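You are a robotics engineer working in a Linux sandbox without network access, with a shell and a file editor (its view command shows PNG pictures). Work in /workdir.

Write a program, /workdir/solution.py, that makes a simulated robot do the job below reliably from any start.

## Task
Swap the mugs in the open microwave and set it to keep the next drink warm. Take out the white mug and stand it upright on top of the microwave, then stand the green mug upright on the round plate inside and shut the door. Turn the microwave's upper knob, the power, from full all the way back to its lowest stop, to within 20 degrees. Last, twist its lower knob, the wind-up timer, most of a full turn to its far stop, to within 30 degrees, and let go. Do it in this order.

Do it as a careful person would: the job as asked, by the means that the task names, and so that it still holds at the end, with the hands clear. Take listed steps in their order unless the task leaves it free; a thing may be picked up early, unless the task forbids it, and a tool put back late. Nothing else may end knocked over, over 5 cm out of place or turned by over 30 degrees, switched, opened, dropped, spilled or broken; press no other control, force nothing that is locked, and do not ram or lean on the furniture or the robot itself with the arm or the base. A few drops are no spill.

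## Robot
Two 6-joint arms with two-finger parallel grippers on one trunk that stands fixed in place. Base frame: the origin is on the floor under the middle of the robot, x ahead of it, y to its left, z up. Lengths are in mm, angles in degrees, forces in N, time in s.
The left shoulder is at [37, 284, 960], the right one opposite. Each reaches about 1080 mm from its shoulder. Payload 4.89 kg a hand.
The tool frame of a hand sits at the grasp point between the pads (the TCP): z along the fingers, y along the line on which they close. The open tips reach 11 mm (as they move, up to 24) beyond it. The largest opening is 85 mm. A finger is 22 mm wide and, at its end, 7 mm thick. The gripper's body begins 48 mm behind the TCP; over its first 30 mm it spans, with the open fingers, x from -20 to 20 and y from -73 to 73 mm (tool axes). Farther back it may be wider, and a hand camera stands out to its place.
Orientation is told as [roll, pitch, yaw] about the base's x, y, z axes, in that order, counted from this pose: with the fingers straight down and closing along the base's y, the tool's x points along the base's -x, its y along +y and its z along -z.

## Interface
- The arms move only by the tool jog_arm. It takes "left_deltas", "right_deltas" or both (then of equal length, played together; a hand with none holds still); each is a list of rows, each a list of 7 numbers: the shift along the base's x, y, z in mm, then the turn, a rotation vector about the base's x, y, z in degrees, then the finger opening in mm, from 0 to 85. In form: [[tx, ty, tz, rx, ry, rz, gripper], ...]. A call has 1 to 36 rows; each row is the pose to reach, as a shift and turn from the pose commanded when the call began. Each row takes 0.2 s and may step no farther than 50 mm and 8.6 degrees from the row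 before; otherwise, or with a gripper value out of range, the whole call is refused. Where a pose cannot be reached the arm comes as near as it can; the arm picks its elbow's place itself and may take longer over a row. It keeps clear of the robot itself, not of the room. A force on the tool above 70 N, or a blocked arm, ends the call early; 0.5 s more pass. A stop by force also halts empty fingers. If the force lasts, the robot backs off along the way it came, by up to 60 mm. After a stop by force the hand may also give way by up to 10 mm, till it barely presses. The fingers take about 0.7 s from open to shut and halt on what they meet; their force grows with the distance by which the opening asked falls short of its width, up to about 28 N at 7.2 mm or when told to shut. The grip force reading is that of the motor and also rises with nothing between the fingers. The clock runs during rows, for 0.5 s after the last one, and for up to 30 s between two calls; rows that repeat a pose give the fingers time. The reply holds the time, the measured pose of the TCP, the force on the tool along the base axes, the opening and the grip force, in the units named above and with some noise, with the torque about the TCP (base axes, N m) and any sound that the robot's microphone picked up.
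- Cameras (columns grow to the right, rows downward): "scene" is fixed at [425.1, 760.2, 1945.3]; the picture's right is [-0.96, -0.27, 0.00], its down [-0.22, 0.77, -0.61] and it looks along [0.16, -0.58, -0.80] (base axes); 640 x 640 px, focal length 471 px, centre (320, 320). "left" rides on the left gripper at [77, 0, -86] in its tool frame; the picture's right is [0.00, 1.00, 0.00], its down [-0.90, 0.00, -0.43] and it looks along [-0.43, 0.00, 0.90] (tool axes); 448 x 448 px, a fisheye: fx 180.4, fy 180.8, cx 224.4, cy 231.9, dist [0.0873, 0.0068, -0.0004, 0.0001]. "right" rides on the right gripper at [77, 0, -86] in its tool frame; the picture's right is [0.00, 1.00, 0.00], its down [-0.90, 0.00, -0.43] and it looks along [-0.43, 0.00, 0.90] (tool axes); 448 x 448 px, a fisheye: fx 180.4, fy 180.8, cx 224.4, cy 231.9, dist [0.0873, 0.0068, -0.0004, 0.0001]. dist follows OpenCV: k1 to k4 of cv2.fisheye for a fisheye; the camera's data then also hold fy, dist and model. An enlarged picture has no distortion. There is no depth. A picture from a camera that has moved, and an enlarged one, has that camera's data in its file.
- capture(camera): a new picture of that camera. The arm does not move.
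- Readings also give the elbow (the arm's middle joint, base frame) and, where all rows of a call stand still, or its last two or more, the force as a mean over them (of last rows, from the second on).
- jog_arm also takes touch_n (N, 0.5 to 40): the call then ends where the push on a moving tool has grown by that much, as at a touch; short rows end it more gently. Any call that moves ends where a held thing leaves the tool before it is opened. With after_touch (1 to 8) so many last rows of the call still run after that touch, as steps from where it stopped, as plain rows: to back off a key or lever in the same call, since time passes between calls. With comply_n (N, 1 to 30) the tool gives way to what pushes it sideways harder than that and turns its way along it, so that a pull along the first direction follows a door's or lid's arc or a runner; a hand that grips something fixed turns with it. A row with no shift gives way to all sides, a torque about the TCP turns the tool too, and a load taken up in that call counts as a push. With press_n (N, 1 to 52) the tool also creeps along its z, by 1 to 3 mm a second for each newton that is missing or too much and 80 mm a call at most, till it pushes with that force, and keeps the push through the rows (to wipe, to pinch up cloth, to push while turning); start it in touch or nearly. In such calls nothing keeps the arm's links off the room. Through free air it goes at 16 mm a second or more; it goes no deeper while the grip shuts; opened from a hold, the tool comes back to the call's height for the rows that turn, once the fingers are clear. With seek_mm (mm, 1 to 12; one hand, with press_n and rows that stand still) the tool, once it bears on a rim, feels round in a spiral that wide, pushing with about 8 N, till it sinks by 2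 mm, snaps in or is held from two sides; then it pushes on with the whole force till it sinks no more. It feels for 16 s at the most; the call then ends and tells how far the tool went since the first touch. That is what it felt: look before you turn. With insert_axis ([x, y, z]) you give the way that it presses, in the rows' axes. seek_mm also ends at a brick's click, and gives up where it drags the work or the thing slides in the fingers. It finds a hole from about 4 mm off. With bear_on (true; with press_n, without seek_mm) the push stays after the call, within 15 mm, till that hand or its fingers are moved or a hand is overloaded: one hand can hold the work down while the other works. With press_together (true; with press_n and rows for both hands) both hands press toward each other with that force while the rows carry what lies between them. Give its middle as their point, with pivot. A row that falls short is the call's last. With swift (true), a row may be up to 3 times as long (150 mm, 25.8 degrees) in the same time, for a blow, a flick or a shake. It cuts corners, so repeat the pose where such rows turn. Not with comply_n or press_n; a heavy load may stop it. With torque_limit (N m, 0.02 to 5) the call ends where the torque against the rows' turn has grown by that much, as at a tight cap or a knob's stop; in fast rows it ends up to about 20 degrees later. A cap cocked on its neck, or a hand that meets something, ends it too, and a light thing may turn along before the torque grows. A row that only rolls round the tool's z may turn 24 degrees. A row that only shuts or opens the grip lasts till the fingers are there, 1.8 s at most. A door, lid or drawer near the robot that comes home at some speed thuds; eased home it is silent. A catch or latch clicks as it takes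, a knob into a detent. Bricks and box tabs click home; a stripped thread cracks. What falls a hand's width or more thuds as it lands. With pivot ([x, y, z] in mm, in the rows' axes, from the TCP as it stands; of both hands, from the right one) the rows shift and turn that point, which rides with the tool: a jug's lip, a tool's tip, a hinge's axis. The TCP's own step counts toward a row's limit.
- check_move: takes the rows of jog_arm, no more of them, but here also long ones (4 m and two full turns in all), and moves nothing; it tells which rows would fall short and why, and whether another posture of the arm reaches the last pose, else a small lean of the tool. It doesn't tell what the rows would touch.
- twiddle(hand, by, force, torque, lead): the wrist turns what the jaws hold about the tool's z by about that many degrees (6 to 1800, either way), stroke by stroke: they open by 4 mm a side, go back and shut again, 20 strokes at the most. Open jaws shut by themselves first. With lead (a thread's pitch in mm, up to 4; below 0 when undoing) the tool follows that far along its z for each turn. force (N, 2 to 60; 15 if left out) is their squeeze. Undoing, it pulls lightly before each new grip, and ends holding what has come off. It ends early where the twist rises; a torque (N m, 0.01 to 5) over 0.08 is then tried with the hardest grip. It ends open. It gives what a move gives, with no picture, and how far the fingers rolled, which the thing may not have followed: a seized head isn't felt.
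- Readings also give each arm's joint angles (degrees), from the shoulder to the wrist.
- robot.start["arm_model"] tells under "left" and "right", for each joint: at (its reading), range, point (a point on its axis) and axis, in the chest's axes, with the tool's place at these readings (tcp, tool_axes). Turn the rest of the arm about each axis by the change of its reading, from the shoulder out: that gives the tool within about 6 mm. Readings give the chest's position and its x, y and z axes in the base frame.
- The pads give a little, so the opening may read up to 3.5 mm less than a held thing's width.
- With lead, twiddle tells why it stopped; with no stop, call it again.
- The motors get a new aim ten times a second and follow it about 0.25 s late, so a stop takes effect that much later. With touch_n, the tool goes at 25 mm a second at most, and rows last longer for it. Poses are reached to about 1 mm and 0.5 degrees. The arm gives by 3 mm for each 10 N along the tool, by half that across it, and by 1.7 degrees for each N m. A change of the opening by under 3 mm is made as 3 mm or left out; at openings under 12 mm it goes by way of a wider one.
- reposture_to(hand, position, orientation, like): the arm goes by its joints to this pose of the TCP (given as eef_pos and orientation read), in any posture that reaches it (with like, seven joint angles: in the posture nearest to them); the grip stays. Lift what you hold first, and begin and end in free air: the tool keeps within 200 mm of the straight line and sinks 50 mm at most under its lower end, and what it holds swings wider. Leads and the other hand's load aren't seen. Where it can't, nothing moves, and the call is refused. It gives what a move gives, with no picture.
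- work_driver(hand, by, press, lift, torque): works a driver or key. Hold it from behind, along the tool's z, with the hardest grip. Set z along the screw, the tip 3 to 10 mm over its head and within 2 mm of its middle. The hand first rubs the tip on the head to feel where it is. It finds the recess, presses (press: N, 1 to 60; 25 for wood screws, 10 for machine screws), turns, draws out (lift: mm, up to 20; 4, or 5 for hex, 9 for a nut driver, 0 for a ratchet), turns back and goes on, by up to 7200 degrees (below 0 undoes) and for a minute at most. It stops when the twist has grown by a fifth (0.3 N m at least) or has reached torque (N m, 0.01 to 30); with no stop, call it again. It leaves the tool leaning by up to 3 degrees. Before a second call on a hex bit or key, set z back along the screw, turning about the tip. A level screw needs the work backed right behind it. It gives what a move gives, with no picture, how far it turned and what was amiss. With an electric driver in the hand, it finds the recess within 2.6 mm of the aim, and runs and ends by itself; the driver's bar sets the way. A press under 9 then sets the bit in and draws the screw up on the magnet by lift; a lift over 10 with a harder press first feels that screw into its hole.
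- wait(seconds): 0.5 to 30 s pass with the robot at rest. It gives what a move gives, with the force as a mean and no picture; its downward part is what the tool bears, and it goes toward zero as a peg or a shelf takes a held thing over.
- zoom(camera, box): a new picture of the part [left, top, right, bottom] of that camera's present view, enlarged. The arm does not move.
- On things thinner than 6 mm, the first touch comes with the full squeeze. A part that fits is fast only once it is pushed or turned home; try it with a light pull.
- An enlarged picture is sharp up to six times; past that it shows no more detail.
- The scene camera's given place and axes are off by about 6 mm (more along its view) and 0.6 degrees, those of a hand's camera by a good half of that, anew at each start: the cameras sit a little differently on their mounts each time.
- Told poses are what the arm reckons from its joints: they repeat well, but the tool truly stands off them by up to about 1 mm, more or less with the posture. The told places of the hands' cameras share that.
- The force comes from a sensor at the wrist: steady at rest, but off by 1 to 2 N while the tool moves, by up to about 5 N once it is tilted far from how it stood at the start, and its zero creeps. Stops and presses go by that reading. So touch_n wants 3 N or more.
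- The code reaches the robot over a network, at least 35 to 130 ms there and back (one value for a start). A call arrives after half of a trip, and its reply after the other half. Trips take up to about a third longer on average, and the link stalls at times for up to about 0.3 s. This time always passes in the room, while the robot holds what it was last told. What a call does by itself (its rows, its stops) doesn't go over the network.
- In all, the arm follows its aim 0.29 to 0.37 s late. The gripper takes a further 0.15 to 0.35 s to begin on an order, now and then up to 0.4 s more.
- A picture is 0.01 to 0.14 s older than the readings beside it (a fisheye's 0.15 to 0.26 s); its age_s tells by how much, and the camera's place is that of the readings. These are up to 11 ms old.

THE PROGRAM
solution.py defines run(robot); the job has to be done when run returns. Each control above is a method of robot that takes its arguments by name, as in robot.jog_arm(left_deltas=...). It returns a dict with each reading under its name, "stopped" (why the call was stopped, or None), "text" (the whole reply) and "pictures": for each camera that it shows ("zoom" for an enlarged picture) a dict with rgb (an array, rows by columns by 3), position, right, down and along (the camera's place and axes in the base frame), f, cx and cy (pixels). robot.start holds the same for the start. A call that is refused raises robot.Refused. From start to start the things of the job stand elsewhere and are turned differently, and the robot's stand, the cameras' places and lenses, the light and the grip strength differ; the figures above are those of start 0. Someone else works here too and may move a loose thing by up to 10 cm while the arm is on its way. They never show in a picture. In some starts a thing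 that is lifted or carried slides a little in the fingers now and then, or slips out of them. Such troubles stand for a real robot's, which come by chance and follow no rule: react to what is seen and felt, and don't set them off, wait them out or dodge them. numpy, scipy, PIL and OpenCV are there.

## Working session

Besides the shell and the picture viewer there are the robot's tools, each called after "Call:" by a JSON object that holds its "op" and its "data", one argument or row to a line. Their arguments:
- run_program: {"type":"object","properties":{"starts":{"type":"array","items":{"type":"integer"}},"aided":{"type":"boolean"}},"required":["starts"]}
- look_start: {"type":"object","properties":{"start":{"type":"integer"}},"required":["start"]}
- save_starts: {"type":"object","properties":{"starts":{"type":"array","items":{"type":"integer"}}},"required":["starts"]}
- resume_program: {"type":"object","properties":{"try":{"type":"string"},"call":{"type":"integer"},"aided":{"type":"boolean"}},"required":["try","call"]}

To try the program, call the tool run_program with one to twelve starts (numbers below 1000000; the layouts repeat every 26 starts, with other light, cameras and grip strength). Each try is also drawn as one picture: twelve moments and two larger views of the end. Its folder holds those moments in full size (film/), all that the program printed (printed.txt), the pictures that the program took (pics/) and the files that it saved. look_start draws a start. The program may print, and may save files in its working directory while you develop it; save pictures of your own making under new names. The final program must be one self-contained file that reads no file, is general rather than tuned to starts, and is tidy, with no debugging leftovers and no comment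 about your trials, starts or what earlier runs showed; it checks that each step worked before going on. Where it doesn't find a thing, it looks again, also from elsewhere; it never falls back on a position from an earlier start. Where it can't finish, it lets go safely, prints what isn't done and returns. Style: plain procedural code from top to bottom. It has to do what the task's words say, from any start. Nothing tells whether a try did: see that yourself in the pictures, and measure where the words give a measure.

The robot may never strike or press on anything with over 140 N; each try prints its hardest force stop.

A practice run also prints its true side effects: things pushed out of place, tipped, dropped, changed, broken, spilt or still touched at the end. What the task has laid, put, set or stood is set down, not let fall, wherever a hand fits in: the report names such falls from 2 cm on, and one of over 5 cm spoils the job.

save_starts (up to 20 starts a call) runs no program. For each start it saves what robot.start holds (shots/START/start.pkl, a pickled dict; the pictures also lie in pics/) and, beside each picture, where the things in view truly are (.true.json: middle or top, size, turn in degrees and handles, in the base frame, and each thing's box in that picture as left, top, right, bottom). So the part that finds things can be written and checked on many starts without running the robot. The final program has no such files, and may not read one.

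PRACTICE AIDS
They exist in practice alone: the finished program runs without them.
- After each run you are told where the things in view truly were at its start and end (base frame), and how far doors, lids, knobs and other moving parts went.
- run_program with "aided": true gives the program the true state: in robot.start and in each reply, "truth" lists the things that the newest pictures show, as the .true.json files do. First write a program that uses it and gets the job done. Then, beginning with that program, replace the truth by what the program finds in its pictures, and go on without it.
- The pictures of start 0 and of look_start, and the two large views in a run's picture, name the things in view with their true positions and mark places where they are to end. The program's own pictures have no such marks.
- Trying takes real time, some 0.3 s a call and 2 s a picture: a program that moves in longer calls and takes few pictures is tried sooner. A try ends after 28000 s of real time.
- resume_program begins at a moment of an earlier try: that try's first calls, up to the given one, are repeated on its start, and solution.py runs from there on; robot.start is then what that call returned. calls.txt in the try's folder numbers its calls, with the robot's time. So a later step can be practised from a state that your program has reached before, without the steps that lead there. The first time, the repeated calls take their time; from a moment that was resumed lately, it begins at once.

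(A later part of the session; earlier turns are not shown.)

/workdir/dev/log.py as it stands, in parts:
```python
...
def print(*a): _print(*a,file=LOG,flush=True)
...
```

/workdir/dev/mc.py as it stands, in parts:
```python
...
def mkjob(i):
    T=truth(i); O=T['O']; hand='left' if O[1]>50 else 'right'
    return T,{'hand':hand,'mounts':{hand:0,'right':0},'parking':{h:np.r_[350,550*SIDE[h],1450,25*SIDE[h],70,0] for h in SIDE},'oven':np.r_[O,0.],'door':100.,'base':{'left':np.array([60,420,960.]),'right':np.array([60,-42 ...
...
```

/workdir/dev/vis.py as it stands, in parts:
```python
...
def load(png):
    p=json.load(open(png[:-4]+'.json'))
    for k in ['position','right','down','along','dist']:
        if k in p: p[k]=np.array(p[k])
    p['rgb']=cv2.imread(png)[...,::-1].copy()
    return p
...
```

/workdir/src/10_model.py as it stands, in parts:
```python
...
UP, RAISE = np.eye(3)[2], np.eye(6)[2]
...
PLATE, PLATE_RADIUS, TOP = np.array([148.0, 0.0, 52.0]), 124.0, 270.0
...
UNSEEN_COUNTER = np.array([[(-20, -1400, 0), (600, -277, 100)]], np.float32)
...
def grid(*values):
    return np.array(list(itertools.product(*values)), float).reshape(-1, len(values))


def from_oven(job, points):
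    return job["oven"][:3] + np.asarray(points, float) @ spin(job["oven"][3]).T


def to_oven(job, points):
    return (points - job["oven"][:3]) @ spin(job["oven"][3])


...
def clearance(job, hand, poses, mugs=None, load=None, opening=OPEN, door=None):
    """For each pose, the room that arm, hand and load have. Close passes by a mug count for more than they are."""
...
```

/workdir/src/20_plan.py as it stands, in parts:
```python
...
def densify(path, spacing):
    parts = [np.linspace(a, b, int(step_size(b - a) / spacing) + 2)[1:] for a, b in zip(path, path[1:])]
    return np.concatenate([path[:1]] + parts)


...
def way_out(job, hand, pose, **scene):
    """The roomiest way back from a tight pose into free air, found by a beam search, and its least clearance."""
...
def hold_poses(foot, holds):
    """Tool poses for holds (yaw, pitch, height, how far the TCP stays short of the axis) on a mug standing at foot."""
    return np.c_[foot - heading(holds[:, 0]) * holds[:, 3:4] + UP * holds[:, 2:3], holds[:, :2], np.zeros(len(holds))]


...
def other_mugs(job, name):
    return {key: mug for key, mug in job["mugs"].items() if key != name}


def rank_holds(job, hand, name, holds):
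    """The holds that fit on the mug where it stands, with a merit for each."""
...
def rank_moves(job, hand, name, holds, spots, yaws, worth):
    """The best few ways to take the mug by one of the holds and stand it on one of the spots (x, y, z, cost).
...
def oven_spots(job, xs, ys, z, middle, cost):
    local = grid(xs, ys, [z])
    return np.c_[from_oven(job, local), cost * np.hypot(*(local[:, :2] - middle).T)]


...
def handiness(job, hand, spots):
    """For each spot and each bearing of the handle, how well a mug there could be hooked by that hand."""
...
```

```bash
cd /workdir && for s in 33 38 36 42 48; do echo "== $s"; cat runs/024_*$s*/log.txt | cut -c1-190; done
```

```text
== 33
rough [742.7 495.1 973.1  -0.6] err [ 6.7 -1.9 -6.9 -0.6]
fit 0.96 [737.2 497.4 980.5  -0.1] err [ 1.2  0.4  0.5 -0.1] {'left': array([ 0.1,  1.7, -0.9, -0.2, -0. ,  0.2])}
40s find 0.64 [132.7  33.9  52.6] -16 err [ 2.7 -0.7  0.5] 0 tilt 0.0
plan ('left', [38.0, 19.0, 74.0, 2.0], [76.0, -0.0, 52.0], -50, 12) 1s
  look 0.72 [-2.2  0.6  0.9]  err [-0.2 -1.3  1.5] 0 tilt 0.0
52s left hold True [131.1  32.8 125.7] F [-2.6, 1.1, 0.5] w 78.3  
     mug rel [ -0.4   1.2 -74.2] handle -55 tilt 0.0
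63s left set_down [5] roll 0 [ 74.4  -0.2 126.2] F [-3.0, -0.6, 1.8] w 78.3 stopped in row 32 (left hand): the force on the to 
64s left down True [ 74.6  -0.5 126. ] F [-3.1, -1.1, 3.4] w 78.3  
     mug rel [  0.    1.4 -74.5] handle -55 tilt 0.0
78s find 0.55 [76.7 -0.2 52.5] -48 err [ 2.2 -1.   0.5] 3 tilt 0.0
plan ('left', [34.0, 24.0, 46.0, 1.0], [95.0, -47.0, 270.0], -82, 10) 1s
  look 0.42 [-4.7  0.5 -0.3]  err [-3.2 -1.4  0.3] 0 tilt 0.0
89s left hold True [75.5 -0.4 98.2] F [-2.1, 0.8, 0.7] w 77.9  
     mug rel [  0.7   1.  -46.7] handle -85 tilt 0.0
109s left set_down [5] roll 0 [ 93.7 -47.3 316.3] F [-3.1, -1.9, 1.9] w 77.9 stopped in row 11 (left hand): the force on the to 
110s left down True [ 93.8 -47.4 316.2] F [-2.5, -1.7, 4.6] w 77.9  
     mug rel [  0.4   0.6 -46.7] handle -85 tilt 0.0
124s find 0.63 [ 95.5 -47.4 270.5] -86 err [ 1.3 -0.6  0.5] -0 tilt 0.0
fit 0.97 [737.7 497.1 980.4   0.1] err [1.7 0.1 0.4 0.1] {'left': array([-0.1,  1.6, -0.5, -0.2, -0. ,  0.2]), 'right': array([0.8, 0.1, 4. , 0. , 0.3, 0. ])}
172s find 0.49 [ 251.7 -538.4   -0.1] 166 err [-0.7 -0.5  0.4] -0 tilt 0.0
  clutter [[26, -932, 170, -804], [94, -712, 198, -624], [170, -976, 418, -724]]
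plan ('right', [10.0, 50.0, 70.0, 1.0], [30.0, -390.0, 0.0], 256, 9) 0s
  look 0.51 [ 0.5  0.  -0.2]  err [-0.3 -0.4  0.2] 0 tilt 0.0
182s right hold True [ 250.9 -539.    70.3] F [1.8, 1.5, 0.7] w 77.5  
     mug rel [  2.3  -0.6 -70.7] handle 156 tilt 0.0
201s right set_down [5] roll 0 [  30.  -390.8   70.7] F [1.4, 4.0, -4.1] w 77.5 stopped in row 36 (right hand): the force on the t 
204s right set_down [5] roll 0 [  30.1 -390.6   70.5] F [0.0, 3.1, -4.1] w 77.5 stopped in row 3 (right hand): the force on the to 
206s right set_down [5] roll 0 [  29.8 -390.7   70.7] F [-0.3, 3.8, -3.6] w 77.5 stopped in row 3 (right hand): the force on the to 
209s right set_down [5] roll 0 [  30.  -391.6   70.6] F [1.0, 4.0, -4.0] w 77.5 stopped in row 3 (right hand): the force on the to 
212s right set_down [5] roll 0 [  30.3 -391.2   70.3] F [1.2, 4.2, -4.3] w 77.5 stopped in row 3 (right hand): the force on the to 
214s right set_down [5] roll 0 [  30.1 -391.2   70.4] F [1.0, 3.3, -4.2] w 77.5 stopped in row 3 (right hand): the force on the to 
216s right down False [  30.  -390.8   70.6] F [0.1, 4.5, -2.2] w 77.5  
     mug rel [  2.6  -0.6 -71. ] handle 157 tilt 0.0
233s right set_down [5] roll 0 [ 250.2 -538.8   70.8] F [1.3, -0.1, -1.7] w 77.5 stopped in row 36 (right hand): the force on the t 
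236s right set_down [5] roll 0 [ 250.5 -538.8   70.8] F [1.5, -0.1, -0.8] w 77.5 stopped in row 4 (right hand): the force on the to 
239s right set_down [5] roll 0 [ 250.7 -538.6   70.9] F [1.6, 0.2, -1.0] w 77.5 stopped in row 3 (right hand): the force on the to 
242s right set_down [5] roll 0 [ 251.  -538.2   70.8] F [1.3, -0.2, -0.8] w 77.5 stopped in row 3 (right hand): the force on the to 
244s right set_down [5] roll 0 [ 251.  -538.    70.8] F [2.0, 0.4, -0.1] w 77.5 stopped in row 3 (right hand): the force on the to 
247s right set_down [5] roll 0 [ 250.8 -538.6   70.5] F [1.1, 0.2, -1.0] w 77.5 stopped in row 3 (right hand): the force on the to 
249s right down False [ 250.7 -538.2   70.8] F [1.7, 1.2, 0.1] w 77.5  
     mug rel [  2.6  -0.5 -71.2] handle 156 tilt 0.0
Stopped: the green mug finds no footing and stays in the hand. Not done: stand the green mug on the plate, shut the door, turn the power down, wind up the timer.
== 38
rough [ 643.5 -101.4  968.2    0.4] err [  8.5   1.6 -11.8   0.4]
fit 0.96 [ 636.7 -103.4  979.4   -0.2] err [ 1.7 -0.4 -0.6 -0.2] {'right': array([-0. , -1.5, -2.2, -0.2, -0.1,  0.4])}
41s find 0.62 [176.5  36.1  52.8] -158 err [-1.5 -1.8 -0.6] -2 tilt 0.0
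plan None 4s
54s find 0.60 [177.1  36.4  52.9] -158 err [-0.9 -1.5 -0.6] -2 tilt 0.0
plan None 4s
66s find 0.62 [177.   36.2  52.7] -158 err [-1.1 -1.7 -0.6] -2 tilt 0.0
plan None 4s
78s find 0.61 [176.7  36.1  52.9] -158 err [-1.3 -1.8 -0.6] -2 tilt 0.0
plan None 4s
90s find 0.64 [176.5  36.4  52.9] -158 err [-1.5 -1.5 -0.6] -2 tilt 0.0
plan None 3s
102s find 0.61 [175.5  35.8  53.3] -158 err [-2.5 -2.1 -0.6] -2 tilt 0.0
plan None 3s
113s find 0.62 [176.2  36.   52.9] -158 err [-1.8 -1.9 -0.6] -2 tilt 0.0
plan None 3s
125s find 0.62 [176.   36.2  52.8] -158 err [-2.  -1.7 -0.6] -2 tilt 0.0
plan None 4s
137s find 0.62 [176.   36.1  53.1] -158 err [-2.  -1.8 -0.6] -2 tilt 0.0
plan None 4s
149s find 0.60 [176.8  36.3  52.7] -158 err [-1.2 -1.6 -0.6] -2 tilt 0.0
plan None 4s
161s find 0.62 [176.4  36.1  53. ] -158 err [-1.6 -1.8 -0.6] -2 tilt 0.0
plan None 4s
173s find 0.60 [176.1  36.2  52.9] -158 err [-1.9 -1.7 -0.6] -2 tilt 0.0
plan None 4s
Stopped: the white mug cannot be brought to its place. Not done: stand the white mug on top, stand the green mug on the plate, shut the door, turn the power down, wind up the timer.
== 36
rough [491.5 346.2 974.1   0.7] err [ 5.5 -0.8 -5.9  0.7]
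fit 0.94 [486.3 348.7 978.   -0.2] err [ 0.3  1.7 -2.  -0.2] {'left': array([ 2. , -0.5,  1.9, -0.1, -0. ,  0.5])}
40s find 0.66 [90.1 -9.2 53.4] -15 err [ 2.5  2.1 -2. ] -49 tilt 0.0
plan ('left', [34.0, 25.0, 62.0, 2.0], [76.0, -0.0, 52.0], -41, 11) 2s
  look 0.66 [-0.7  0.8  2.5]  err [2.4 1.8 0.5] 0 tilt 0.0
53s left hold True [ 87.9 -10.2 113.2] F [3.5, 1.0, 0.6] w 76.7  
     mug rel [ -0.4   0.1 -59.2] handle 0 tilt 0.0
62s left set_down [5] roll 0 [ 73.    0.2 113.5] F [3.1, 1.2, 0.0] w 76.7 stopped in row 26 (left hand): the force on the to 
64s left down True [ 73.1   0.1 113.5] F [3.9, 1.4, 3.4] w 76.7  
     mug rel [  0.3  -0.3 -59.5] handle 0 tilt 0.0
76s find 0.61 [75.2  1.2 53.7] -10 err [ 1.8  1.3 -2. ] -18 tilt 0.0
plan ('left', [40.0, 25.0, 62.0, 2.0], [76.0, -0.0, 52.0], -42, 13) 2s
  look 0.83 [-0.3  0.5  2. ]  err [1.9 0.8 0.1] 0 tilt 0.0
89s left hold True [ 74.4  -0.  114.6] F [3.4, 1.3, 1.2] w 78.0  
     mug rel [ -0.8   0.6 -60.6] handle -32 tilt 0.0
100s left set_down [5] roll 0 [ 73.8  -0.1 115. ] F [2.4, 1.1, 0.9] w 78.0 stopped in row 32 (left hand): the force on the to 
101s left down True [ 73.8  -0.1 115. ] F [3.0, 1.5, 3.3] w 78.0  
     mug rel [  0.2   0.6 -61. ] handle -32 tilt 0.0
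113s find 0.59 [75.5  0.9 53.4] -24 err [ 1.7  0.4 -2. ] 0 tilt 0.0
plan ('left', [40.0, 25.0, 62.0, 9.0], [76.0, -0.0, 52.0], -56, 12) 2s
  look 0.80 [-0.5  0.8  2. ]  err [1.1 0.4 0. ] 0 tilt 0.0
126s left hold True [ 68.6  -4.4 114.8] F [2.7, 1.0, 0.9] w 78.8  
     mug rel [  7.2   0.3 -60.8] handle -64 tilt 0.0
136s left set_down [5] roll 0 [ 66.8  -1.2 114.9] F [3.8, 1.3, -0.2] w 78.8 stopped in row 32 (left hand): the force on the to 
137s left down True [ 66.7  -1.1 114.9] F [3.9, 1.3, 3.7] w 78.8  
     mug rel [  8.3   0.6 -60.9] handle -64 tilt 0.0
149s find 0.64 [75.8  1.4 53.2] -54 err [ 2.1  0.7 -2. ] 2 tilt 0.0
plan ('left', [28.0, 24.0, 46.0, 1.0], [95.0, -47.0, 270.0], -82, 9) 1s
  look 0.44 [-4.9  0.5 -0.1]  err [-2.7  0.3 -2. ] 0 tilt 0.0
160s left hold True [75.5  0.6 98.1] F [2.1, 1.6, 0.7] w 77.5  
     mug rel [ -0.5   0.5 -44.1] handle -84 tilt 0.0
176s left set_down [5] roll 0 [ 94.3 -46.9 316. ] F [2.9, 2.0, 0.2] w 77.5 stopped in row 11 (left hand): the force on the to 
177s left down True [ 94.1 -47.  316.1] F [3.6, 1.9, 3.1] w 77.5  
     mug rel [ -0.3   1.  -44.1] handle -84 tilt 0.0
191s find 0.58 [ 92.8 -46.5 272. ] -82 err [-0.9 -0.5 -2. ] 2 tilt 0.0
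fit 0.89 [487.5 349.2 978.2  -0.3] err [ 1.5  2.2 -1.8 -0.3] {'left': array([ 0.9, -0.1,  2.6, -0.1,  0.1,  0.6]), 'right': array([ 4.4,  3.9, -5. , -0.1, -0.3, -0. ])}
234s find 0.62 [ 112.3 -442.8    1.6] 36 err [ 1.   0.5 -1.8] -1 tilt 0.0
  clutter [[30, -936, 174, -808], [98, -716, 202, -624], [174, -980, 418, -728]]
plan ('right', [-20.0, 70.0, 62.0, 1.0], [15.0, -390.0, 0.0], 76, 9) 0s
  look 0.57 [-0.8  1.8  1.7]  err [-0.1  2.6 -0.1] 0 tilt 0.0
245s right hold True [ 110.8 -442.7   62.6] F [1.0, -0.4, 2.1] w 78.0  
     mug rel [  0.8  -0.4 -60.8] handle 57 tilt 0.0
258s right set_down [5] roll 0 [  13.8 -390.2   62.4] F [0.6, 2.1, -0.5] w 78.0 stopped in row 2 (right hand): the force on the to 
259s right down True [  13.7 -390.5   62.4] F [0.6, 1.4, 1.7] w 78.0  
     mug rel [  0.7   0.2 -60.6] handle 57 tilt 0.0
282s find 0.56 [  16.  -389.1   -0.5] 76 err [ 1.8  1.  -1.8] -0 tilt 0.0
  clutter [[30, -936, 174, -808], [94, -716, 202, -624], [174, -980, 418, -728]]
plan ('left', [-18.0, 26.0, 44.0, 1.0], [133.0, 0.0, 52.0], 104, 10) 1s
  look 0.50 [-2.8  0.6  1.2]  err [-1.3  1.9 -0.6] 0 tilt 0.0
304s left hold True [  14.9 -388.9   44.1] F [1.3, 2.3, 0.2] w 77.5  
     mug rel [  0.8  -1.  -42.3] handle 94 tilt 0.0
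328s left set_down [5] roll 0 [132.7  -0.6  95.9] F [3.0, 1.1, -3.2] w 77.5 stopped in row 21 (left hand): the force on the to 
329s left down True [132.   -0.   95.9] F [4.5, 0.2, 0.8] w 77.5  
     mug rel [  1.   -1.5 -42.1] handle 94 tilt 0.0
333s left release [6] roll 0 [132.4  -0.4  95. ] F [3.5, 1.5, 0.1] w 85.3 stopped in row 2 (left hand): the force on the too 
342s find 0.61 [134.7   0.9  53.1] 100 err [ 1.5  2.3 -1.8] -4 tilt 0.0
swing left 84.0
!! 356.2 ['the left upper arm leant on something, up to 5 N']
swing right 8.0
431s left shut_door [40] roll 0 [ -58.6 -130.9  267.1] F [-9.6, 1.8, 0.5] w 0.0  ['heard: click']
437s left shut_door [4] roll 0 [ -58.8 -131.5  267.5] F [2.5, 1.2, 0.2] w 0.0 stopped in row 21 (left hand): the force on the to 
pointer 182.0 []
467s left work_knob [4] roll 2 [ -77.7 -221.   194.1] F [2.4, 0.8, -0.3] w 25.9 stopped in row 7 (left hand): the force on the too 
475s left work_knob [0.25] roll -145 [ -79.3 -223.7  197.8] F [9.8, -13.2, 9.0] w 8.9  ['heard: click, click']
495s left work_knob [0.25] roll 0 [ -79.6 -222.9  193.3] F [3.9, 0.0, 0.0] w 8.9 stopped in row 14 (left hand): the torque grew by  ['heard: click']
pointer 0.0 []
pointer 0.0 []
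514s left work_knob [4] roll 0 [ -77.6 -220.8   96.6] F [3.4, 1.1, -0.4] w 25.7 stopped in row 7 (left hand): the force on the too 
549s left work_knob [0.25] roll 120 [ -79.8 -221.4   99.5] F [4.7, 1.6, 1.4] w 9.2 stopped in row 32 (left hand): the torque grew by  
pointer 298.0 []
== 42
rough [693.1 249.8 969.3   0.2] err [  7.1   2.8 -10.7   0.2]
fit 0.95 [687.7 248.  979.9  -0. ] err [ 1.7  1.  -0.1 -0. ] {'left': array([-3.3, -2.6,  0.9, -0.1, -0.1,  0.3])}
39s find 0.54 [195.7 -14.7  52.2] -81 err [ 2.8  0.7 -0.1] 8 tilt 0.0
plan ('left', [10.0, 12.0, 93.0, 15.0], [76.0, 0.0, 52.0], -75, 17) 1s
  look 0.62 [-1.4 -0.7  1.1]  err [ 1.4 -0.4  0.9] 0 tilt 0.0
  look 0.59 [-1.7 -1.   1. ]  err [ 1.1 -0.9  0.9] 0 tilt 0.0
56s left hold True [180.5 -17.4 145.1] F [4.1, 1.4, -3.1] w 78.5  
     mug rel [ 13.6   1.7 -93. ] handle -98 tilt 0.0
65s left set_down [5] roll 0 [ 60.9  -4.6 145.1] F [5.4, 0.7, -2.6] w 78.5 stopped in row 23 (left hand): the force on the to 
67s left down True [ 61.   -4.9 145. ] F [5.3, 0.6, 0.4] w 78.5  
     mug rel [ 13.5   1.5 -92.9] handle -98 tilt 0.0
79s find 0.53 [76.3  0.  52.8] -81 err [ 2.7 -0.3 -0.1] 1 tilt 0.0
plan ('left', [17.0, 19.0, 46.0, 1.0], [70.0, -47.0, 270.0], -86, 9) 1s
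  look 0.43 [-5.3 -0.2 -1.1]  err [-2.8 -1.3 -1.3] 0 tilt 0.0
90s left hold True [75.4 -0.7 99.1] F [4.7, 0.4, 0.0] w 77.2  
     mug rel [ -1.4   1.6 -47. ] handle -99 tilt 0.0
105s left set_down [5] roll 0 [ 63.6 -48.  326.2] F [5.2, 0.7, -2.4] w 76.3 stopped in row 5 (left hand): the force on the too 
107s left down True [ 63.4 -48.  326.1] F [5.8, 1.0, 0.2] w 76.3  
     mug rel [ -3.8   0.3 -53. ] handle -103 tilt 4.0
121s find 0.57 [ 63.3 -51.4 270.9] -92 err [ 0.9  0.1 -0.1] 2 tilt 0.0
fit 0.96 [687.3 247.5 980.3   0. ] err [1.3 0.5 0.3 0. ] {'left': array([-3.7, -2.3,  0.1, -0. , -0.1,  0.3]), 'right': array([ 0.5, -3.8,  1.9, -0. ,  0.1, -0.1])}
167s find 0.50 [ 337.  -499.7   -0.7] 166 err [-0.5  0.3  0.3] -0 tilt 0.0
  clutter [[26, -932, 174, -804], [94, -716, 202, -624], [174, -976, 418, -724]]
plan ('right', [20.0, 60.0, 62.0, 1.0], [15.0, -430.0, 0.0], 96, 10) 0s
  look 0.45 [ 1.3 -1.2  1.1]  err [ 0.9 -0.7  1.3] 0 tilt 0.0
177s right hold True [ 336.4 -500.1   62.3] F [-1.0, -1.7, 0.0] w 78.8  
     mug rel [  1.2  -0.3 -62.6] handle 147 tilt 0.0
196s right set_down [5] roll 0 [  14.5 -429.2   62.6] F [-0.3, -0.4, -2.4] w 78.8 stopped in row 24 (right hand): the force on the t 
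197s right down True [  14.4 -429.2   62.5] F [-1.1, -0.3, -1.0] w 78.8  
     mug rel [  1.6  -0.6 -62.8] handle 147 tilt 0.0
220s find 0.57 [  16.  -429.3    2.1] 98 err [1.  1.6 0.3] 0 tilt 0.0
  clutter [[26, -932, 174, -804], [94, -716, 202, -624], [174, -976, 418, -724]]
plan ('left', [-1.0, 26.0, 44.0, 1.0], [133.0, -0.0, 52.0], 113, 9) 1s
  look 0.41 [-2.9  0.2 -0.1]  err [-1.9  1.8  0.2] 0 tilt 0.0
240s left !! take_hold [6] roll 0 [  14.6 -429.5   44.4] F [3.6, 2.3, -1.7] w 85.2 stopped in row 9 (left hand): the force on the too 
240s left hold False [  14.6 -429.5   44.4] F [3.6, 2.3, -1.7] w 85.2 stopped in row 9 (left hand): the force on the too 
     mug rel [  0.4  -1.4 -44.7] handle 98 tilt 0.0
269s find 0.56 [  16.5 -429.9    2.4] 98 err [1.5 1.  0.3] 0 tilt 0.0
  clutter [[26, -932, 174, -804], [94, -716, 202, -624], [174, -976, 418, -724]]
plan ('left', [-1.0, 26.0, 44.0, 1.0], [133.0, -0.0, 52.0], 113, 9) 2s
  look 0.40 [-2.4  0.3  0. ]  err [-0.8  1.3  0.3] 0 tilt 0.0
291s left hold True [  15.3 -429.9   44.5] F [5.0, 1.8, -1.3] w 77.2  
     mug rel [  2.   -0.9 -44.8] handle 98 tilt 0.0
313s left set_down [5] roll 0 [132.5  -0.7  96.5] F [3.2, 0.4, -4.0] w 77.2 stopped in row 20 (left hand): the force on the to 
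314s left down True [133.   -0.7  96.6] F [4.5, 0.4, -2.1] w 77.2  
     mug rel [  1.1  -1.2 -44.9] handle 98 tilt 0.0
328s find 0.61 [135.9   0.1  52.3] 111 err [1.6 1.6 0.3] -2 tilt 0.0
swing left 8.0
374s left shut_door [40] roll 0 [ -59.3 -131.   267.5] F [-9.7, 2.0, -1.0] w 0.0  ['heard: click']
380s left shut_door [4] roll 0 [ -59.3 -130.6  267.2] F [2.9, 1.2, -1.0] w 0.0 stopped in row 21 (left hand): the force on the to 
pointer 180.0 []
402s right work_knob [4] roll 0 [ -78.9 -221.   194.5] F [-0.7, -1.3, -0.3] w 25.9 stopped in row 7 (right hand): the force on the to 
410s right work_knob [0.25] roll -147 [ -81.1 -221.1  193.9] F [0.3, -1.3, -0.3] w 8.8  ['heard: click, click']
430s right work_knob [0.25] roll 0 [ -81.1 -220.9  194.3] F [0.7, -1.3, -0.9] w 8.8 stopped in row 14 (right hand): the torque grew by ['heard: click']
pointer 0.0 []
pointer 0.0 []
448s right work_knob [4] roll 0 [ -79.  -221.    96.3] F [-1.0, -1.0, -0.7] w 25.9 stopped in row 7 (right hand): the force on the to 
483s right work_knob [0.25] roll 120 [ -81.1 -220.9   96.9] F [-0.4, -1.6, -0.3] w 9.2 stopped in row 31 (right hand): the torque grew by 
pointer 300.0 []
== 48
rough [744.8 398.5 972.7  -0.1] err [ 8.8  1.5 -7.3 -0.1]
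fit 0.95 [736.  396.9 979.3  -0. ] err [-0.  -0.1 -0.7 -0. ] {'left': array([-0.9, -0.4, -0.2,  0.2,  0.1, -0.1])}
40s find 0.70 [150.4  75.5  52.9] -10 err [ 0.6 -0.4 -0.7] 0 tilt 0.0
plan ('left', [46.0, 14.0, 81.0, 2.0], [76.0, -0.0, 52.0], -48, 18) 1s
  look 0.71 [-1.5  0.   1.2]  err [-1.3 -0.6  0.6] 0 tilt 0.0
  look 0.61 [-28.5 -27.    1.4] GONE err [-0.3 -0.8  0.7] 0 tilt 0.0
51s left hold False [ 96.1  27.6 148.9] F [-1.7, 6.7, 3.3] w 85.1  
     mug rel [ 44.1 -24.4 -96.2] handle -46 tilt 0.0
63s find 0.63 [145.8  35.8  53. ] -9 err [ 0.2 -1.4 -0.7] -3 tilt 0.0
plan ('left', [36.0, 19.0, 74.0, 2.0], [76.0, -0.0, 52.0], -37, 12) 1s
  look 0.77 [-0.4  0.2  1.5]  err [-0.9 -1.2  0.8] 0 tilt 0.0
76s left hold True [143.8  35.3 125.8] F [-1.3, 7.0, 3.5] w 79.0  
     mug rel [  2.6   0.5 -73.1] handle -42 tilt 0.0
86s left set_down [5] roll 0 [ 73.6  -0.8 125.8] F [-2.2, 4.9, 3.3] w 79.0 stopped in row 28 (left hand): the force on the to 
87s left down True [ 73.6  -0.7 125.8] F [-1.6, 5.5, 5.9] w 79.0  
     mug rel [  2.3   0.5 -73.1] handle -42 tilt 0.0
100s find 0.56 [76.5 -1.1 53.1] -32 err [ 0.7 -1.2 -0.7] 2 tilt 0.0
plan ('left', [38.0, 28.0, 62.0, 9.0], [76.0, -0.0, 52.0], -62, 11) 2s
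  look 0.71 [0.  0.2 1.2]  err [ 0.1 -1.2  0.5] 0 tilt 0.0
112s left hold True [ 69.1  -6.  114.3] F [-2.2, 6.2, 2.1] w 77.9  
     mug rel [  9.1   0.7 -61.6] handle -72 tilt 0.0
122s left set_down [5] roll 0 [ 67.2  -1.3 114.4] F [-1.2, 4.5, 2.8] w 77.9 stopped in row 31 (left hand): the force on the to 
124s left down True [ 66.9  -1.1 114.5] F [-1.8, 4.8, 5.4] w 77.9  
     mug rel [  9.    0.7 -61.8] handle -73 tilt 0.0
136s find 0.58 [76.  -0.5 53.1] -63 err [ 0.2 -1.3 -0.7] 2 tilt 0.0
plan ('left', [19.0, 22.0, 48.0, 1.0], [70.0, -47.0, 270.0], -58, 9) 1s
  look 0.40 [-4.   0.1 -0.9]  err [-4.2 -1.3 -1.6] 0 tilt 0.0
148s left hold True [75.5 -1.1 99.9] F [-2.2, 6.2, 2.8] w 77.5  
     mug rel [  0.6   0.8 -47.2] handle -84 tilt 0.0
165s left set_down [5] roll 0 [ 68.8 -47.4 317.6] F [-2.0, 6.1, 2.9] w 77.5 stopped in row 11 (left hand): the force on the to 
166s left down True [ 68.7 -47.4 317.6] F [-0.5, 6.3, 6.3] w 77.5  
     mug rel [  1.1   1.1 -46.9] handle -84 tilt 0.0
181s find 0.59 [ 69.7 -47.8 271. ] -60 err [ 0.4 -1.9 -0.7] 0 tilt 0.0
fit 0.98 [738.1 397.1 979.7   0.2] err [ 2.1  0.1 -0.3  0.2] {'left': array([-3.3, -0.9,  1. ,  0.1,  0.3, -0.2]), 'right': array([ 4.2, -5.7,  2.9, -0. , -0.1,  0.1])}
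229s find 0.49 [ 200.9 -369.3    1.3] -46 err [ 2.4 -0.8 -0.3] 0 tilt 0.0
  clutter [[22, -932, 170, -804], [90, -716, 198, -624], [170, -980, 418, -728]]
plan ('right', [10.0, 40.0, 62.0, 1.0], [30.0, -430.0, 0.0], -76, 10) 0s
  look 0.55 [-3.8  1.1  0.7]  err [-1.6 -0.2  0.4] 0 tilt 0.0
238s right !! take_hold [6] roll 0 [ 198.7 -369.5   62.5] F [-1.7, 1.2, -2.4] w 85.1 stopped in row 10 (right hand): the force on the t 
238s right hold False [ 198.7 -369.5   62.5] F [-1.7, 1.2, -2.4] w 85.1 stopped in row 10 (right hand): the force on the t 
     mug rel [ -0.    1.1 -62.2] handle -57 tilt 0.0
259s find 0.48 [ 200.6 -369.4    1.1] -46 err [ 2.  -0.9 -0.3] 0 tilt 0.0
  clutter [[22, -932, 166, -808], [90, -720, 198, -624], [170, -984, 418, -728]]
plan ('right', [10.0, 40.0, 62.0, 1.0], [30.0, -430.0, 0.0], -76, 10) 0s
  look 0.59 [-2.2  1.   0.8]  err [-0.4 -0.3  0.5] 0 tilt 0.0
271s right hold True [ 199.1 -369.8   62.2] F [-2.8, 3.2, -0.2] w 77.9  
     mug rel [  0.6   1.3 -61.9] handle -57 tilt 0.0
283s right set_down [5] roll 0 [  28.6 -429.4   62.4] F [-2.6, 1.7, -4.3] w 77.9 stopped in row 32 (right hand): the force on the t 
285s right down True [  28.9 -429.5   62.5] F [-1.4, 1.4, -1.7] w 77.9  
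     mug rel [ -0.1   1.3 -62.2] handle -57 tilt 0.0
308s find 0.52 [  30.9 -429.7    1. ] -78 err [ 1.6 -1.5 -0.3] -1 tilt 0.0
  clutter [[22, -932, 166, -804], [90, -716, 198, -624], [170, -980, 418, -728]]
plan ('left', [20.0, 26.0, 44.0, 1.0], [133.0, 0.0, 52.0], -78, 9) 1s
  look 0.44 [-1.7  0.5  1. ]  err [-0.5 -1.4  0.7] 0 tilt 0.0
328s left !! take_hold [6] roll 0 [  29.2 -429.5   44.6] F [-1.9, 5.5, 1.9] w 85.1 stopped in row 9 (left hand): the force on the too 
328s left hold False [  29.2 -429.5   44.6] F [-1.9, 5.5, 1.9] w 85.1 stopped in row 9 (left hand): the force on the too 
     mug rel [  1.4   0.9 -44.3] handle -97 tilt 0.0
358s find 0.53 [  31.3 -429.7    1.5] -78 err [ 1.1 -1.5 -0.3] -1 tilt 0.0
  clutter [[22, -932, 170, -808], [90, -716, 198, -624], [170, -980, 418, -728]]
plan ('left', [20.0, 26.0, 44.0, 1.0], [133.0, 0.0, 52.0], -78, 9) 1s
  look 0.42 [-1.4  0.1  0.9]  err [-0.8 -1.6  0.6] 0 tilt 0.0
380s left hold True [  30.7 -430.1   45.3] F [-4.0, 6.6, 4.9] w 77.1  
     mug rel [  1.7   0.3 -45. ] handle -97 tilt 0.0
402s left set_down [5] roll 0 [132.   -0.3  97.5] F [-2.2, 5.6, -0.4] w 77.1 stopped in row 20 (left hand): the force on the to 
404s left down True [132.1  -0.3  97.4] F [-2.0, 5.5, 1.6] w 77.1  
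     mug rel [  1.9   0.2 -45.1] handle -98 tilt 0.0
417s find 0.57 [134.   -0.4  53.2] -75 err [ 1.1 -1.  -0.3] 3 tilt 0.0
swing left 8.0
463s left shut_door [40] roll 0 [ -60.5 -130.8  267.6] F [-20.1, 5.6, 2.3] w 0.0  ['heard: click']
469s left shut_door [4] roll 0 [ -60.5 -130.6  267. ] F [-2.8, 3.5, 2.5] w 0.0 stopped in row 19 (left hand): the force on the to 
pointer 182.0 []
492s right work_knob [4] roll 2 [ -80.4 -221.1  193.7] F [-2.3, 3.7, -6.0] w 26.2 stopped in row 6 (right hand): the force on the to 
501s right work_knob [0.25] roll -145 [ -81.8 -222.3  197.2] F [1.8, 0.9, 0.2] w 8.7  ['heard: click, click']
521s right work_knob [0.25] roll 0 [ -82.3 -221.4  193.9] F [-0.3, 4.6, -5.2] w 8.7 stopped in row 14 (right hand): the torque grew by ['heard: click']
pointer 2.0 []
pointer 0.0 []
540s right work_knob [4] roll 0 [ -79.9 -221.3   97.6] F [-1.4, 4.1, -5.2] w 25.8 stopped in row 6 (right hand): the force on the to 
571s right work_knob [0.25] roll 120 [ -82.3 -220.3   98.7] F [-0.8, 2.9, -4.7] w 8.7 stopped in row 31 (right hand): the torque grew by 
pointer 298.0 []
```

```bash
cd /workdir && ls runs/024_start33; grep -n "" runs/024_start33/calls.txt | sed -n 75,110p | cut -c1-260
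```

```text
calls.txt
film
film.png
log.txt
pics
printed.txt
solution.py
views.pkl
75:75 123.3 s jog_arm
76:76 124.4 s wait
77:77 124.4 s capture
78:78 124.5 s zoom
79:79 129.3 s jog_arm
80:80 134.2 s jog_arm
81:81 139.2 s jog_arm
82:82 140.2 s wait
83:83 140.3 s capture
84:84 140.4 s zoom
85:85 146.7 s jog_arm
86:86 147.8 s wait
87:87 147.8 s capture
88:88 147.9 s zoom
89:89 151.3 s jog_arm
90:90 152.3 s wait
91:91 152.4 s capture
92:92 152.5 s zoom
93:93 158.8 s jog_arm
94:94 159.9 s wait
95:95 160.0 s capture
96:96 162.9 s jog_arm
97:97 164.0 s wait
98:98 164.0 s capture
99:99 166.4 s jog_arm
100:100 167.5 s wait
101:101 167.5 s capture
102:102 167.6 s zoom
103:103 170.6 s jog_arm
104:104 171.6 s wait
105:105 171.7 s capture
106:106 171.7 s zoom
107:107 174.8 s jog_arm
108:108 175.9 s wait
109:109 176.0 s capture
110:110 176.0 s zoom
```

```bash
cd /workdir && cat dev/truth.py; python - <<'E'
import pickle,glob,numpy as np
for s in (12,11,5,10,0):
    st=pickle.load(open(f'shots/{s}/start.pkl','rb'))
    print(s,st['chest position'],[st['arm_model'][h]['point'][0] for h in ('left','right')])
E
```

```text
import json, numpy as np
def truth(i):
    T={}
    for c in ['scene','left','right']:
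        for th in json.load(open(f'/workdir/shots/{i%26}/pics/000_{c}.true.json'))['things']:
            T.setdefault((th['name'],tuple(th.get('centre',th.get('top')))),th)
    out={}
    for th in T.values():
        if th['name']=='microwave top': out['O']=np.array(th['top'])+[686-848,47,-270]
    for th in T.values():
        if th['name']=='mug':
            a=np.radians(th['yaw']); b=np.array(th['centre'])-[19.5*np.cos(a),19.5*np.sin(a),45]
            k='white' if b[2]>1000 else 'red' if abs(b[1]-out['O'][1]+667)<8 and th['yaw']==-110 else 'green'
            out[k]=np.r_[b,th['yaw']]
    return out
12 [-0.1, 0.1, 959.9] [[60.0, 420.0, 0.0], [60.0, -420.0, 0.0]]
11 [0.1, 0.0, 960.0] [[60.0, 420.0, 0.0], [60.0, -420.0, 0.0]]
5 [0.1, -0.1, 960.1] [[60.0, 420.0, 0.0], [60.0, -420.0, 0.0]]
10 [-0.1, -0.1, 960.1] [[60.0, 420.0, 0.0], [60.0, -420.0, 0.0]]
0 [0.1, 0.0, 960.0] [[60.0, 420.0, 0.0], [60.0, -420.0, 0.0]]
```

```bash
cd /workdir && export OMP_NUM_THREADS=1 OPENBLAS_NUM_THREADS=1 && cat > dev/w38.py <<'E'
import sys; sys.argv=['x']
exec(open('/workdir/dev/mc.py').read().split("if __name__")[0])
np.set_printoptions(precision=1,suppress=True,linewidth=200)
T,job=mkjob(12); job['clutter']=UNSEEN_COUNTER; job['oven']=np.array([636.7,-103.4,979.4,-0.2])
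job['mugs']['white']=np.r_[from_oven(job,[176.5,36.1,52]),-158]
yaws = job["oven"][3] + np.arange(-52, 53, 4.0)
light = grid(np.arange(yaws[0], yaws[-1], 2), (8, 10, 12, 14, 16, 19, 22, 25, 28), (62, 74, 81, 84, 87, 90, 93), (2, 9, 15))
h,m=rank_holds(job,'right','white',light)
o=np.argsort(-m)
print(len(h))
for i in o[:60]:
    p=hold_poses(job['mugs']['white'][:3],h[i:i+1])[0]
    print(h[i],round(m[i],1),clearance(job,'right',p[None],mugs={}),clearance(job,'right',p[None]),round(float(way_out(job,'right',p)[1]),1))
E
python dev/w38.py
```

```text
132
[-6.2 16.  87.  15. ] 49.7 [12.8] [10.7] 13.0
[-4.2 16.  87.  15. ] 49.5 [12.9] [10.6] 12.6
[-2.2 16.  87.  15. ] 49.4 [13.] [10.8] 12.2
[-6.2 16.  84.  15. ] 48.3 [12.9] [8.5] 12.7
[-8.2 16.  87.  15. ] 48.0 [10.2] [10.2] 13.1
[-4.2 16.  84.  15. ] 47.9 [13.6] [7.3] 12.2
[-2.2 16.  87.   2. ] 47.7 [9.8] [6.1] 10.5
[-2.2 16.  84.  15. ] 47.5 [13.6] [6.6] 11.9
[-6.2 16.  90.  15. ] 47.4 [9.8] [9.8] 13.0
[-4.2 16.  90.  15. ] 47.4 [10.] [10.] 12.6
[-2.2 16.  90.   2. ] 47.3 [7.1] [7.1] 10.5
[-4.2 16.  87.   9. ] 47.3 [11.8] [7.3] 11.2
[-8.2 19.  81.  15. ] 47.3 [8.9] [8.9] 10.7
[-4.2 16.  90.   2. ] 47.2 [6.9] [6.9] 10.6
[-8.2 16.  84.  15. ] 47.2 [10.2] [10.] 12.9
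[-2.2 16.  90.  15. ] 47.2 [10.1] [10.1] 12.3
[-4.2 16.  87.   2. ] 46.8 [8.4] [6.5] 10.6
[-2.2 14.  93.  15. ] 46.8 [13.3] [11.4] 12.5
[-2.2 16.  87.   9. ] 46.8 [11.8] [6.5] 11.4
[-6.2 16.  90.   9. ] 46.7 [8.7] [8.7] 11.0
[-2.2 14.  90.  15. ] 46.6 [10.8] [10.8] 12.3
[-4.2 14.  93.  15. ] 46.6 [12.6] [11.] 12.7
[-6.2 16.  87.   9. ] 46.5 [9.6] [8.6] 10.9
[-6.2 14.  93.  15. ] 46.4 [11.9] [10.8] 13.3
[-4.2 16.  90.   9. ] 46.4 [8.8] [8.8] 11.2
[-6.2 19.  81.  15. ] 46.4 [9.1] [7.3] 11.6
[-8.2 16.  90.  15. ] 46.3 [9.7] [9.7] 13.1
[-2.2 16.  90.   9. ] 46.3 [8.9] [8.9] 11.4
[-4.2 14.  90.  15. ] 46.2 [10.1] [10.1] 12.6
[-0.2 16.  87.  15. ] 46.1 [8.6] [8.6] 11.5
[-6.2 14.  90.  15. ] 45.8 [9.3] [9.3] 13.0
[-2.2 14.  93.   2. ] 45.8 [7.6] [7.6] 10.5
[-0.2 16.  90.  15. ] 45.8 [8.6] [8.6] 11.7
[-0.2 14.  90.  15. ] 45.6 [9.7] [9.7] 12.1
[-2.2 14.  93.   9. ] 45.6 [10.5] [10.5] 11.7
[-4.2 19.  81.  15. ] 45.5 [9.2] [6.] 11.6
[-6.2 19.  84.  15. ] 45.4 [6.1] [6.1] 11.1
[-4.2 14.  93.   9. ] 45.3 [9.9] [9.9] 11.2
[-4.2 19.  84.  15. ] 45.3 [6.2] [6.2] 11.3
[-2.2 19.  84.  15. ] 45.1 [6.3] [6.3] 11.3
[-0.2 19.  84.  15. ] 45.1 [6.3] [6.3] 11.3
[-0.2 16.  90.   9. ] 45.0 [7.4] [7.4] 11.6
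[-8.2 19.  84.  15. ] 45.0 [6.] [6.] 10.8
[-2.2 19.  81.  15. ] 44.8 [9.2] [5.2] 11.9
[-4.2 14.  93.   2. ] 44.6 [6.5] [6.5] 10.6
[-8.2 14.  90.  15. ] 44.5 [8.1] [8.1] 13.1
[-0.2 14.  87.  15. ] 44.4 [8.9] [8.9] 12.0
[-0.2 14.  90.   9. ] 44.2 [8.4] [8.4] 11.6
[-0.2 14.  93.   9. ] 44.1 [8.6] [8.6] 11.6
[-0.2 14.  93.  15. ] 44.1 [9.7] [9.7] 12.2
[-0.2 16.  90.   2. ] 44.1 [4.7] [4.7] 9.7
[-2.2 14.  87.  15. ] 43.8 [8.3] [8.3] 12.2
[-0.2 16.  87.   9. ] 43.6 [7.4] [7.4] 11.6
[-0.2 16.  84.  15. ] 43.5 [8.6] [6.3] 11.5
[-6.2 14.  93.   9. ] 43.4 [7.7] [7.7] 11.1
[-4.2 14.  87.  15. ] 43.3 [7.5] [7.5] 12.6
[-2.2 14.  90.   9. ] 43.3 [7.9] [7.9] 11.4
[-8.2 16.  90.   9. ] 43.1 [5.3] [5.3] 11.0
[-10.2  19.   84.   15. ] 42.9 [5.8] [5.8] 10.7
[-4.2 14.  90.   9. ] 42.9 [7.3] [7.3] 11.2
```

```bash
cd /workdir && export OMP_NUM_THREADS=1 OPENBLAS_NUM_THREADS=1 && cat > dev/w38.py <<'E'
import sys; sys.argv=['x']
exec(open('/workdir/dev/mc.py').read().split("if __name__")[0])
np.set_printoptions(precision=1,suppress=True,linewidth=200)
T,job=mkjob(12); job['clutter']=UNSEEN_COUNTER; job['oven']=np.array([636.7,-103.4,979.4,-0.2])
job['mugs']['white']=np.r_[from_oven(job,[176.5,36.1,52]),-158]
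yaws = job["oven"][3] + np.arange(-52, 53, 4.0)
light = grid(np.arange(yaws[0], yaws[-1], 2), (8, 10, 12, 14, 16, 19, 22, 25, 28), (62, 74, 81, 84, 87, 90, 93), (2, 9, 15))
front = oven_spots(job, (76, 96), (-30, 0, 30), PLATE[2], (76, 0), 0.03)
hand='right';name='white'
_wo=way_out
def way_out(*a,**k):
    r=_wo(*a,**k); print('   wo',a[2],round(float(r[1]),1)); return r
for plan in rank_moves(job,hand,name,light,front,yaws,handiness(job,hand,front)):
    first, last = plan["reach"][-1], plan["last"]
    out=[]
    for lag in (0.5, 0.2, 0.0):
        middle = first + (last - first) * [0.5, 0.5, 0.5, lag, 0, 0]
        path = densify(np.array([first, middle, last]), 8) + 4 * RAISE
        out.append(clearance(job, hand, path, mugs=other_mugs(job, name), load=plan["load"]))
    print(plan['hold'],to_oven(job,plan['placed'][:3]),plan['placed'][3],last[3],[o.min() for o in out]); print(out[0])
E
python dev/w38.py
```

```text
   wo [ 798.4  -66.3 1118.4   -6.2   16.     0. ] 13.0
   wo [ 701.2 -113.3 1118.4   39.8   16.     0. ] 12.8
[-6.2 16.  87.  15. ] [76.  0. 52.] -112.0 39.8 [np.float64(-21.585826873779297), np.float64(-5.913066864013672), np.float64(-0.0142669677734375)]
[  7.    7.    7.    7.    7.    6.9   2.7  -1.   -4.   -6.4  -7.9  -8.6  -8.5  -9.7 -13.7 -17.  -19.5 -21.1 -21.6 -21.1 -19.7 -17.4 -15.  -12.6 -10.3  -8.1  -5.9  -3.8  -1.7   0.8   3.7   6.9   7.
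   7.    7.    7.    7. ]
   wo [ 798.4  -66.8 1118.4   -4.2   16.     0. ] 12.6
   wo [ 701.2 -113.3 1118.4   39.8   16.     0. ] 12.8
[-4.2 16.  87.  15. ] [76.  0. 52.] -114.0 39.8 [np.float64(-23.229522705078125), np.float64(-7.1990203857421875), np.float64(-1.0838546752929688)]
[  7.    7.    7.    7.    3.8  -0.4  -4.1  -7.1  -9.3 -10.6 -10.9 -10.3 -13.2 -17.1 -20.1 -22.2 -23.2 -23.1 -21.9 -19.8 -17.2 -14.7 -12.2  -9.8  -7.5  -5.2  -3.   -0.3   2.7   6.    7.    7.    7.
   7.    7. ]
   wo [ 798.4  -66.3 1115.4   -6.2   16.     0. ] 12.7
   wo [ 701.2 -113.3 1115.4   39.8   16.     0. ] 12.6
[-6.2 16.  84.  15. ] [76.  0. 52.] -112.0 39.8 [np.float64(-21.585826873779297), np.float64(-5.913066864013672), np.float64(-0.0142669677734375)]
[  7.    7.    7.    7.    7.    6.9   2.7  -1.   -4.   -6.4  -7.9  -8.6  -8.5  -9.7 -13.7 -17.  -19.5 -21.1 -21.6 -21.1 -19.7 -17.4 -15.  -12.6 -10.3  -8.1  -5.9  -3.8  -1.7   0.8   3.7   6.9   7.
   7.    7.    7.    7. ]
   wo [ 798.4  -66.8 1115.4   -4.2   16.     0. ] 12.2
   wo [ 701.2 -113.3 1115.4   39.8   16.     0. ] 12.5
[-4.2 16.  84.  15. ] [76.  0. 52.] -114.0 39.8 [np.float64(-23.229522705078125), np.float64(-7.1990203857421875), np.float64(-1.0838546752929688)]
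[  7.    7.    7.    7.    3.8  -0.4  -4.1  -7.1  -9.3 -10.6 -10.9 -10.3 -13.2 -17.1 -20.1 -22.2 -23.2 -23.1 -21.9 -19.8 -17.2 -14.7 -12.2  -9.8  -7.5  -5.2  -3.   -0.3   2.7   6.    7.    7.    7.
   7.    7. ]
   wo [ 798.5  -65.8 1112.4   -8.2   19.     0. ] 10.7
   wo [ 700.5 -112.4 1112.4   35.8   19.     0. ] 11.8
[-8.2 19.  81.  15. ] [76.  0. 52.] -114.0 35.8 [np.float64(-15.165584564208984), np.float64(-1.0907669067382812), np.float64(4.215766906738281)]
[  5.    5.7   6.7   7.    7.    7.    7.    4.7   1.6  -0.9  -2.6  -3.6  -3.7  -3.1  -7.  -10.3 -12.8 -14.4 -15.2 -15.  -13.8 -11.9  -9.3  -6.7  -4.   -1.5   1.    3.5   5.8   7.    7.    7.    7.
   7.    7. ]
   wo [ 798.4  -66.8 1112.4   -4.2   19.     0. ] 11.6
   wo [ 701.2 -113.3 1112.4   39.8   19.     0. ] 12.2
[-4.2 19.  81.  15. ] [76.  0. 52.] -114.0 39.8 [np.float64(-22.304500579833984), np.float64(-6.201911926269531), np.float64(-0.11627197265625)]
[  5.3   6.    6.9   7.    2.7  -1.3  -4.7  -7.3  -9.2 -10.2 -10.3  -9.5 -13.3 -16.9 -19.7 -21.5 -22.3 -22.  -20.8 -18.6 -16.  -13.4 -10.9  -8.5  -6.1  -3.8  -1.5   1.    4.    7.    7.    7.    7.
   7.    7. ]
   wo [ 798.4  -66.3 1118.4   -6.2   19.     0. ] 8.4
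   wo [ 701.2 -113.3 1118.4   39.8   19.     0. ] 12.8
[-6.2 19.  87.  15. ] [76.  0. 52.] -112.0 39.8 [np.float64(-20.596359252929688), np.float64(-4.922237396240234), np.float64(-0.720977783203125)]
[ -0.7   0.1   1.1   2.3   3.5   4.9   1.8  -1.6  -4.3  -6.4  -7.6  -8.1  -7.7  -9.9 -13.7 -16.7 -18.9 -20.2 -20.6 -20.  -18.5 -16.2 -13.8 -11.4  -9.   -6.8  -4.6  -2.4  -0.3   2.2   5.    7.    7.
   7.    7.    7.    7. ]
   wo [ 798.4  -66.8 1118.4   -4.2   19.     0. ] 8.6
   wo [ 701.2 -113.3 1118.4   39.8   19.     0. ] 12.8
[-4.2 19.  87.  15. ] [76.  0. 52.] -114.0 39.8 [np.float64(-22.304500579833984), np.float64(-6.201911926269531), np.float64(-0.5836677551269531)]
[ -0.6   0.3   1.3   2.5   2.7  -1.3  -4.7  -7.3  -9.2 -10.2 -10.3  -9.5 -13.3 -16.9 -19.7 -21.5 -22.3 -22.  -20.8 -18.6 -16.  -13.4 -10.9  -8.5  -6.1  -3.8  -1.5   1.    4.    7.    7.    7.    7.
   7.    7. ]
   wo [ 798.4  -66.8 1124.4   -4.2   12.     0. ] 12.6
   wo [ 701.2 -113.3 1124.4   39.8   12.     0. ] 11.9
[-4.2 12.  93.  15. ] [76.  0. 52.] -114.0 39.8 [np.float64(-25.46097183227539), np.float64(-9.442977905273438), np.float64(-3.422809600830078)]
[  7.    7.    7.    7.    5.1   0.4  -3.8  -7.3 -10.  -11.7 -12.5 -12.3 -13.3 -17.7 -21.2 -23.8 -25.2 -25.5 -24.5 -22.5 -19.9 -17.4 -15.  -12.7 -10.4  -8.3  -6.   -3.4  -0.3   3.1   6.8   7.    7.
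   7.    7. ]
   wo [ 798.4  -66.3 1124.4   -6.2   12.     0. ] 13.3
   wo [ 701.2 -113.3 1124.4   39.8   12.     0. ] 11.9
[-6.2 12.  93.  15. ] [76.  0. 52.] -112.0 39.8 [np.float64(-23.735443115234375), np.float64(-8.148502349853516), np.float64(-2.3692054748535156)]
[  6.5   7.    7.    7.    7.    7.    3.6  -0.5  -4.1  -6.9  -8.9 -10.1 -10.3  -9.7 -14.1 -17.9 -20.8 -22.8 -23.7 -23.5 -22.3 -20.1 -17.7 -15.4 -13.2 -11.   -8.9  -6.9  -4.7  -2.2   0.8   4.    7.
   7.    7.    7.    7. ]
```

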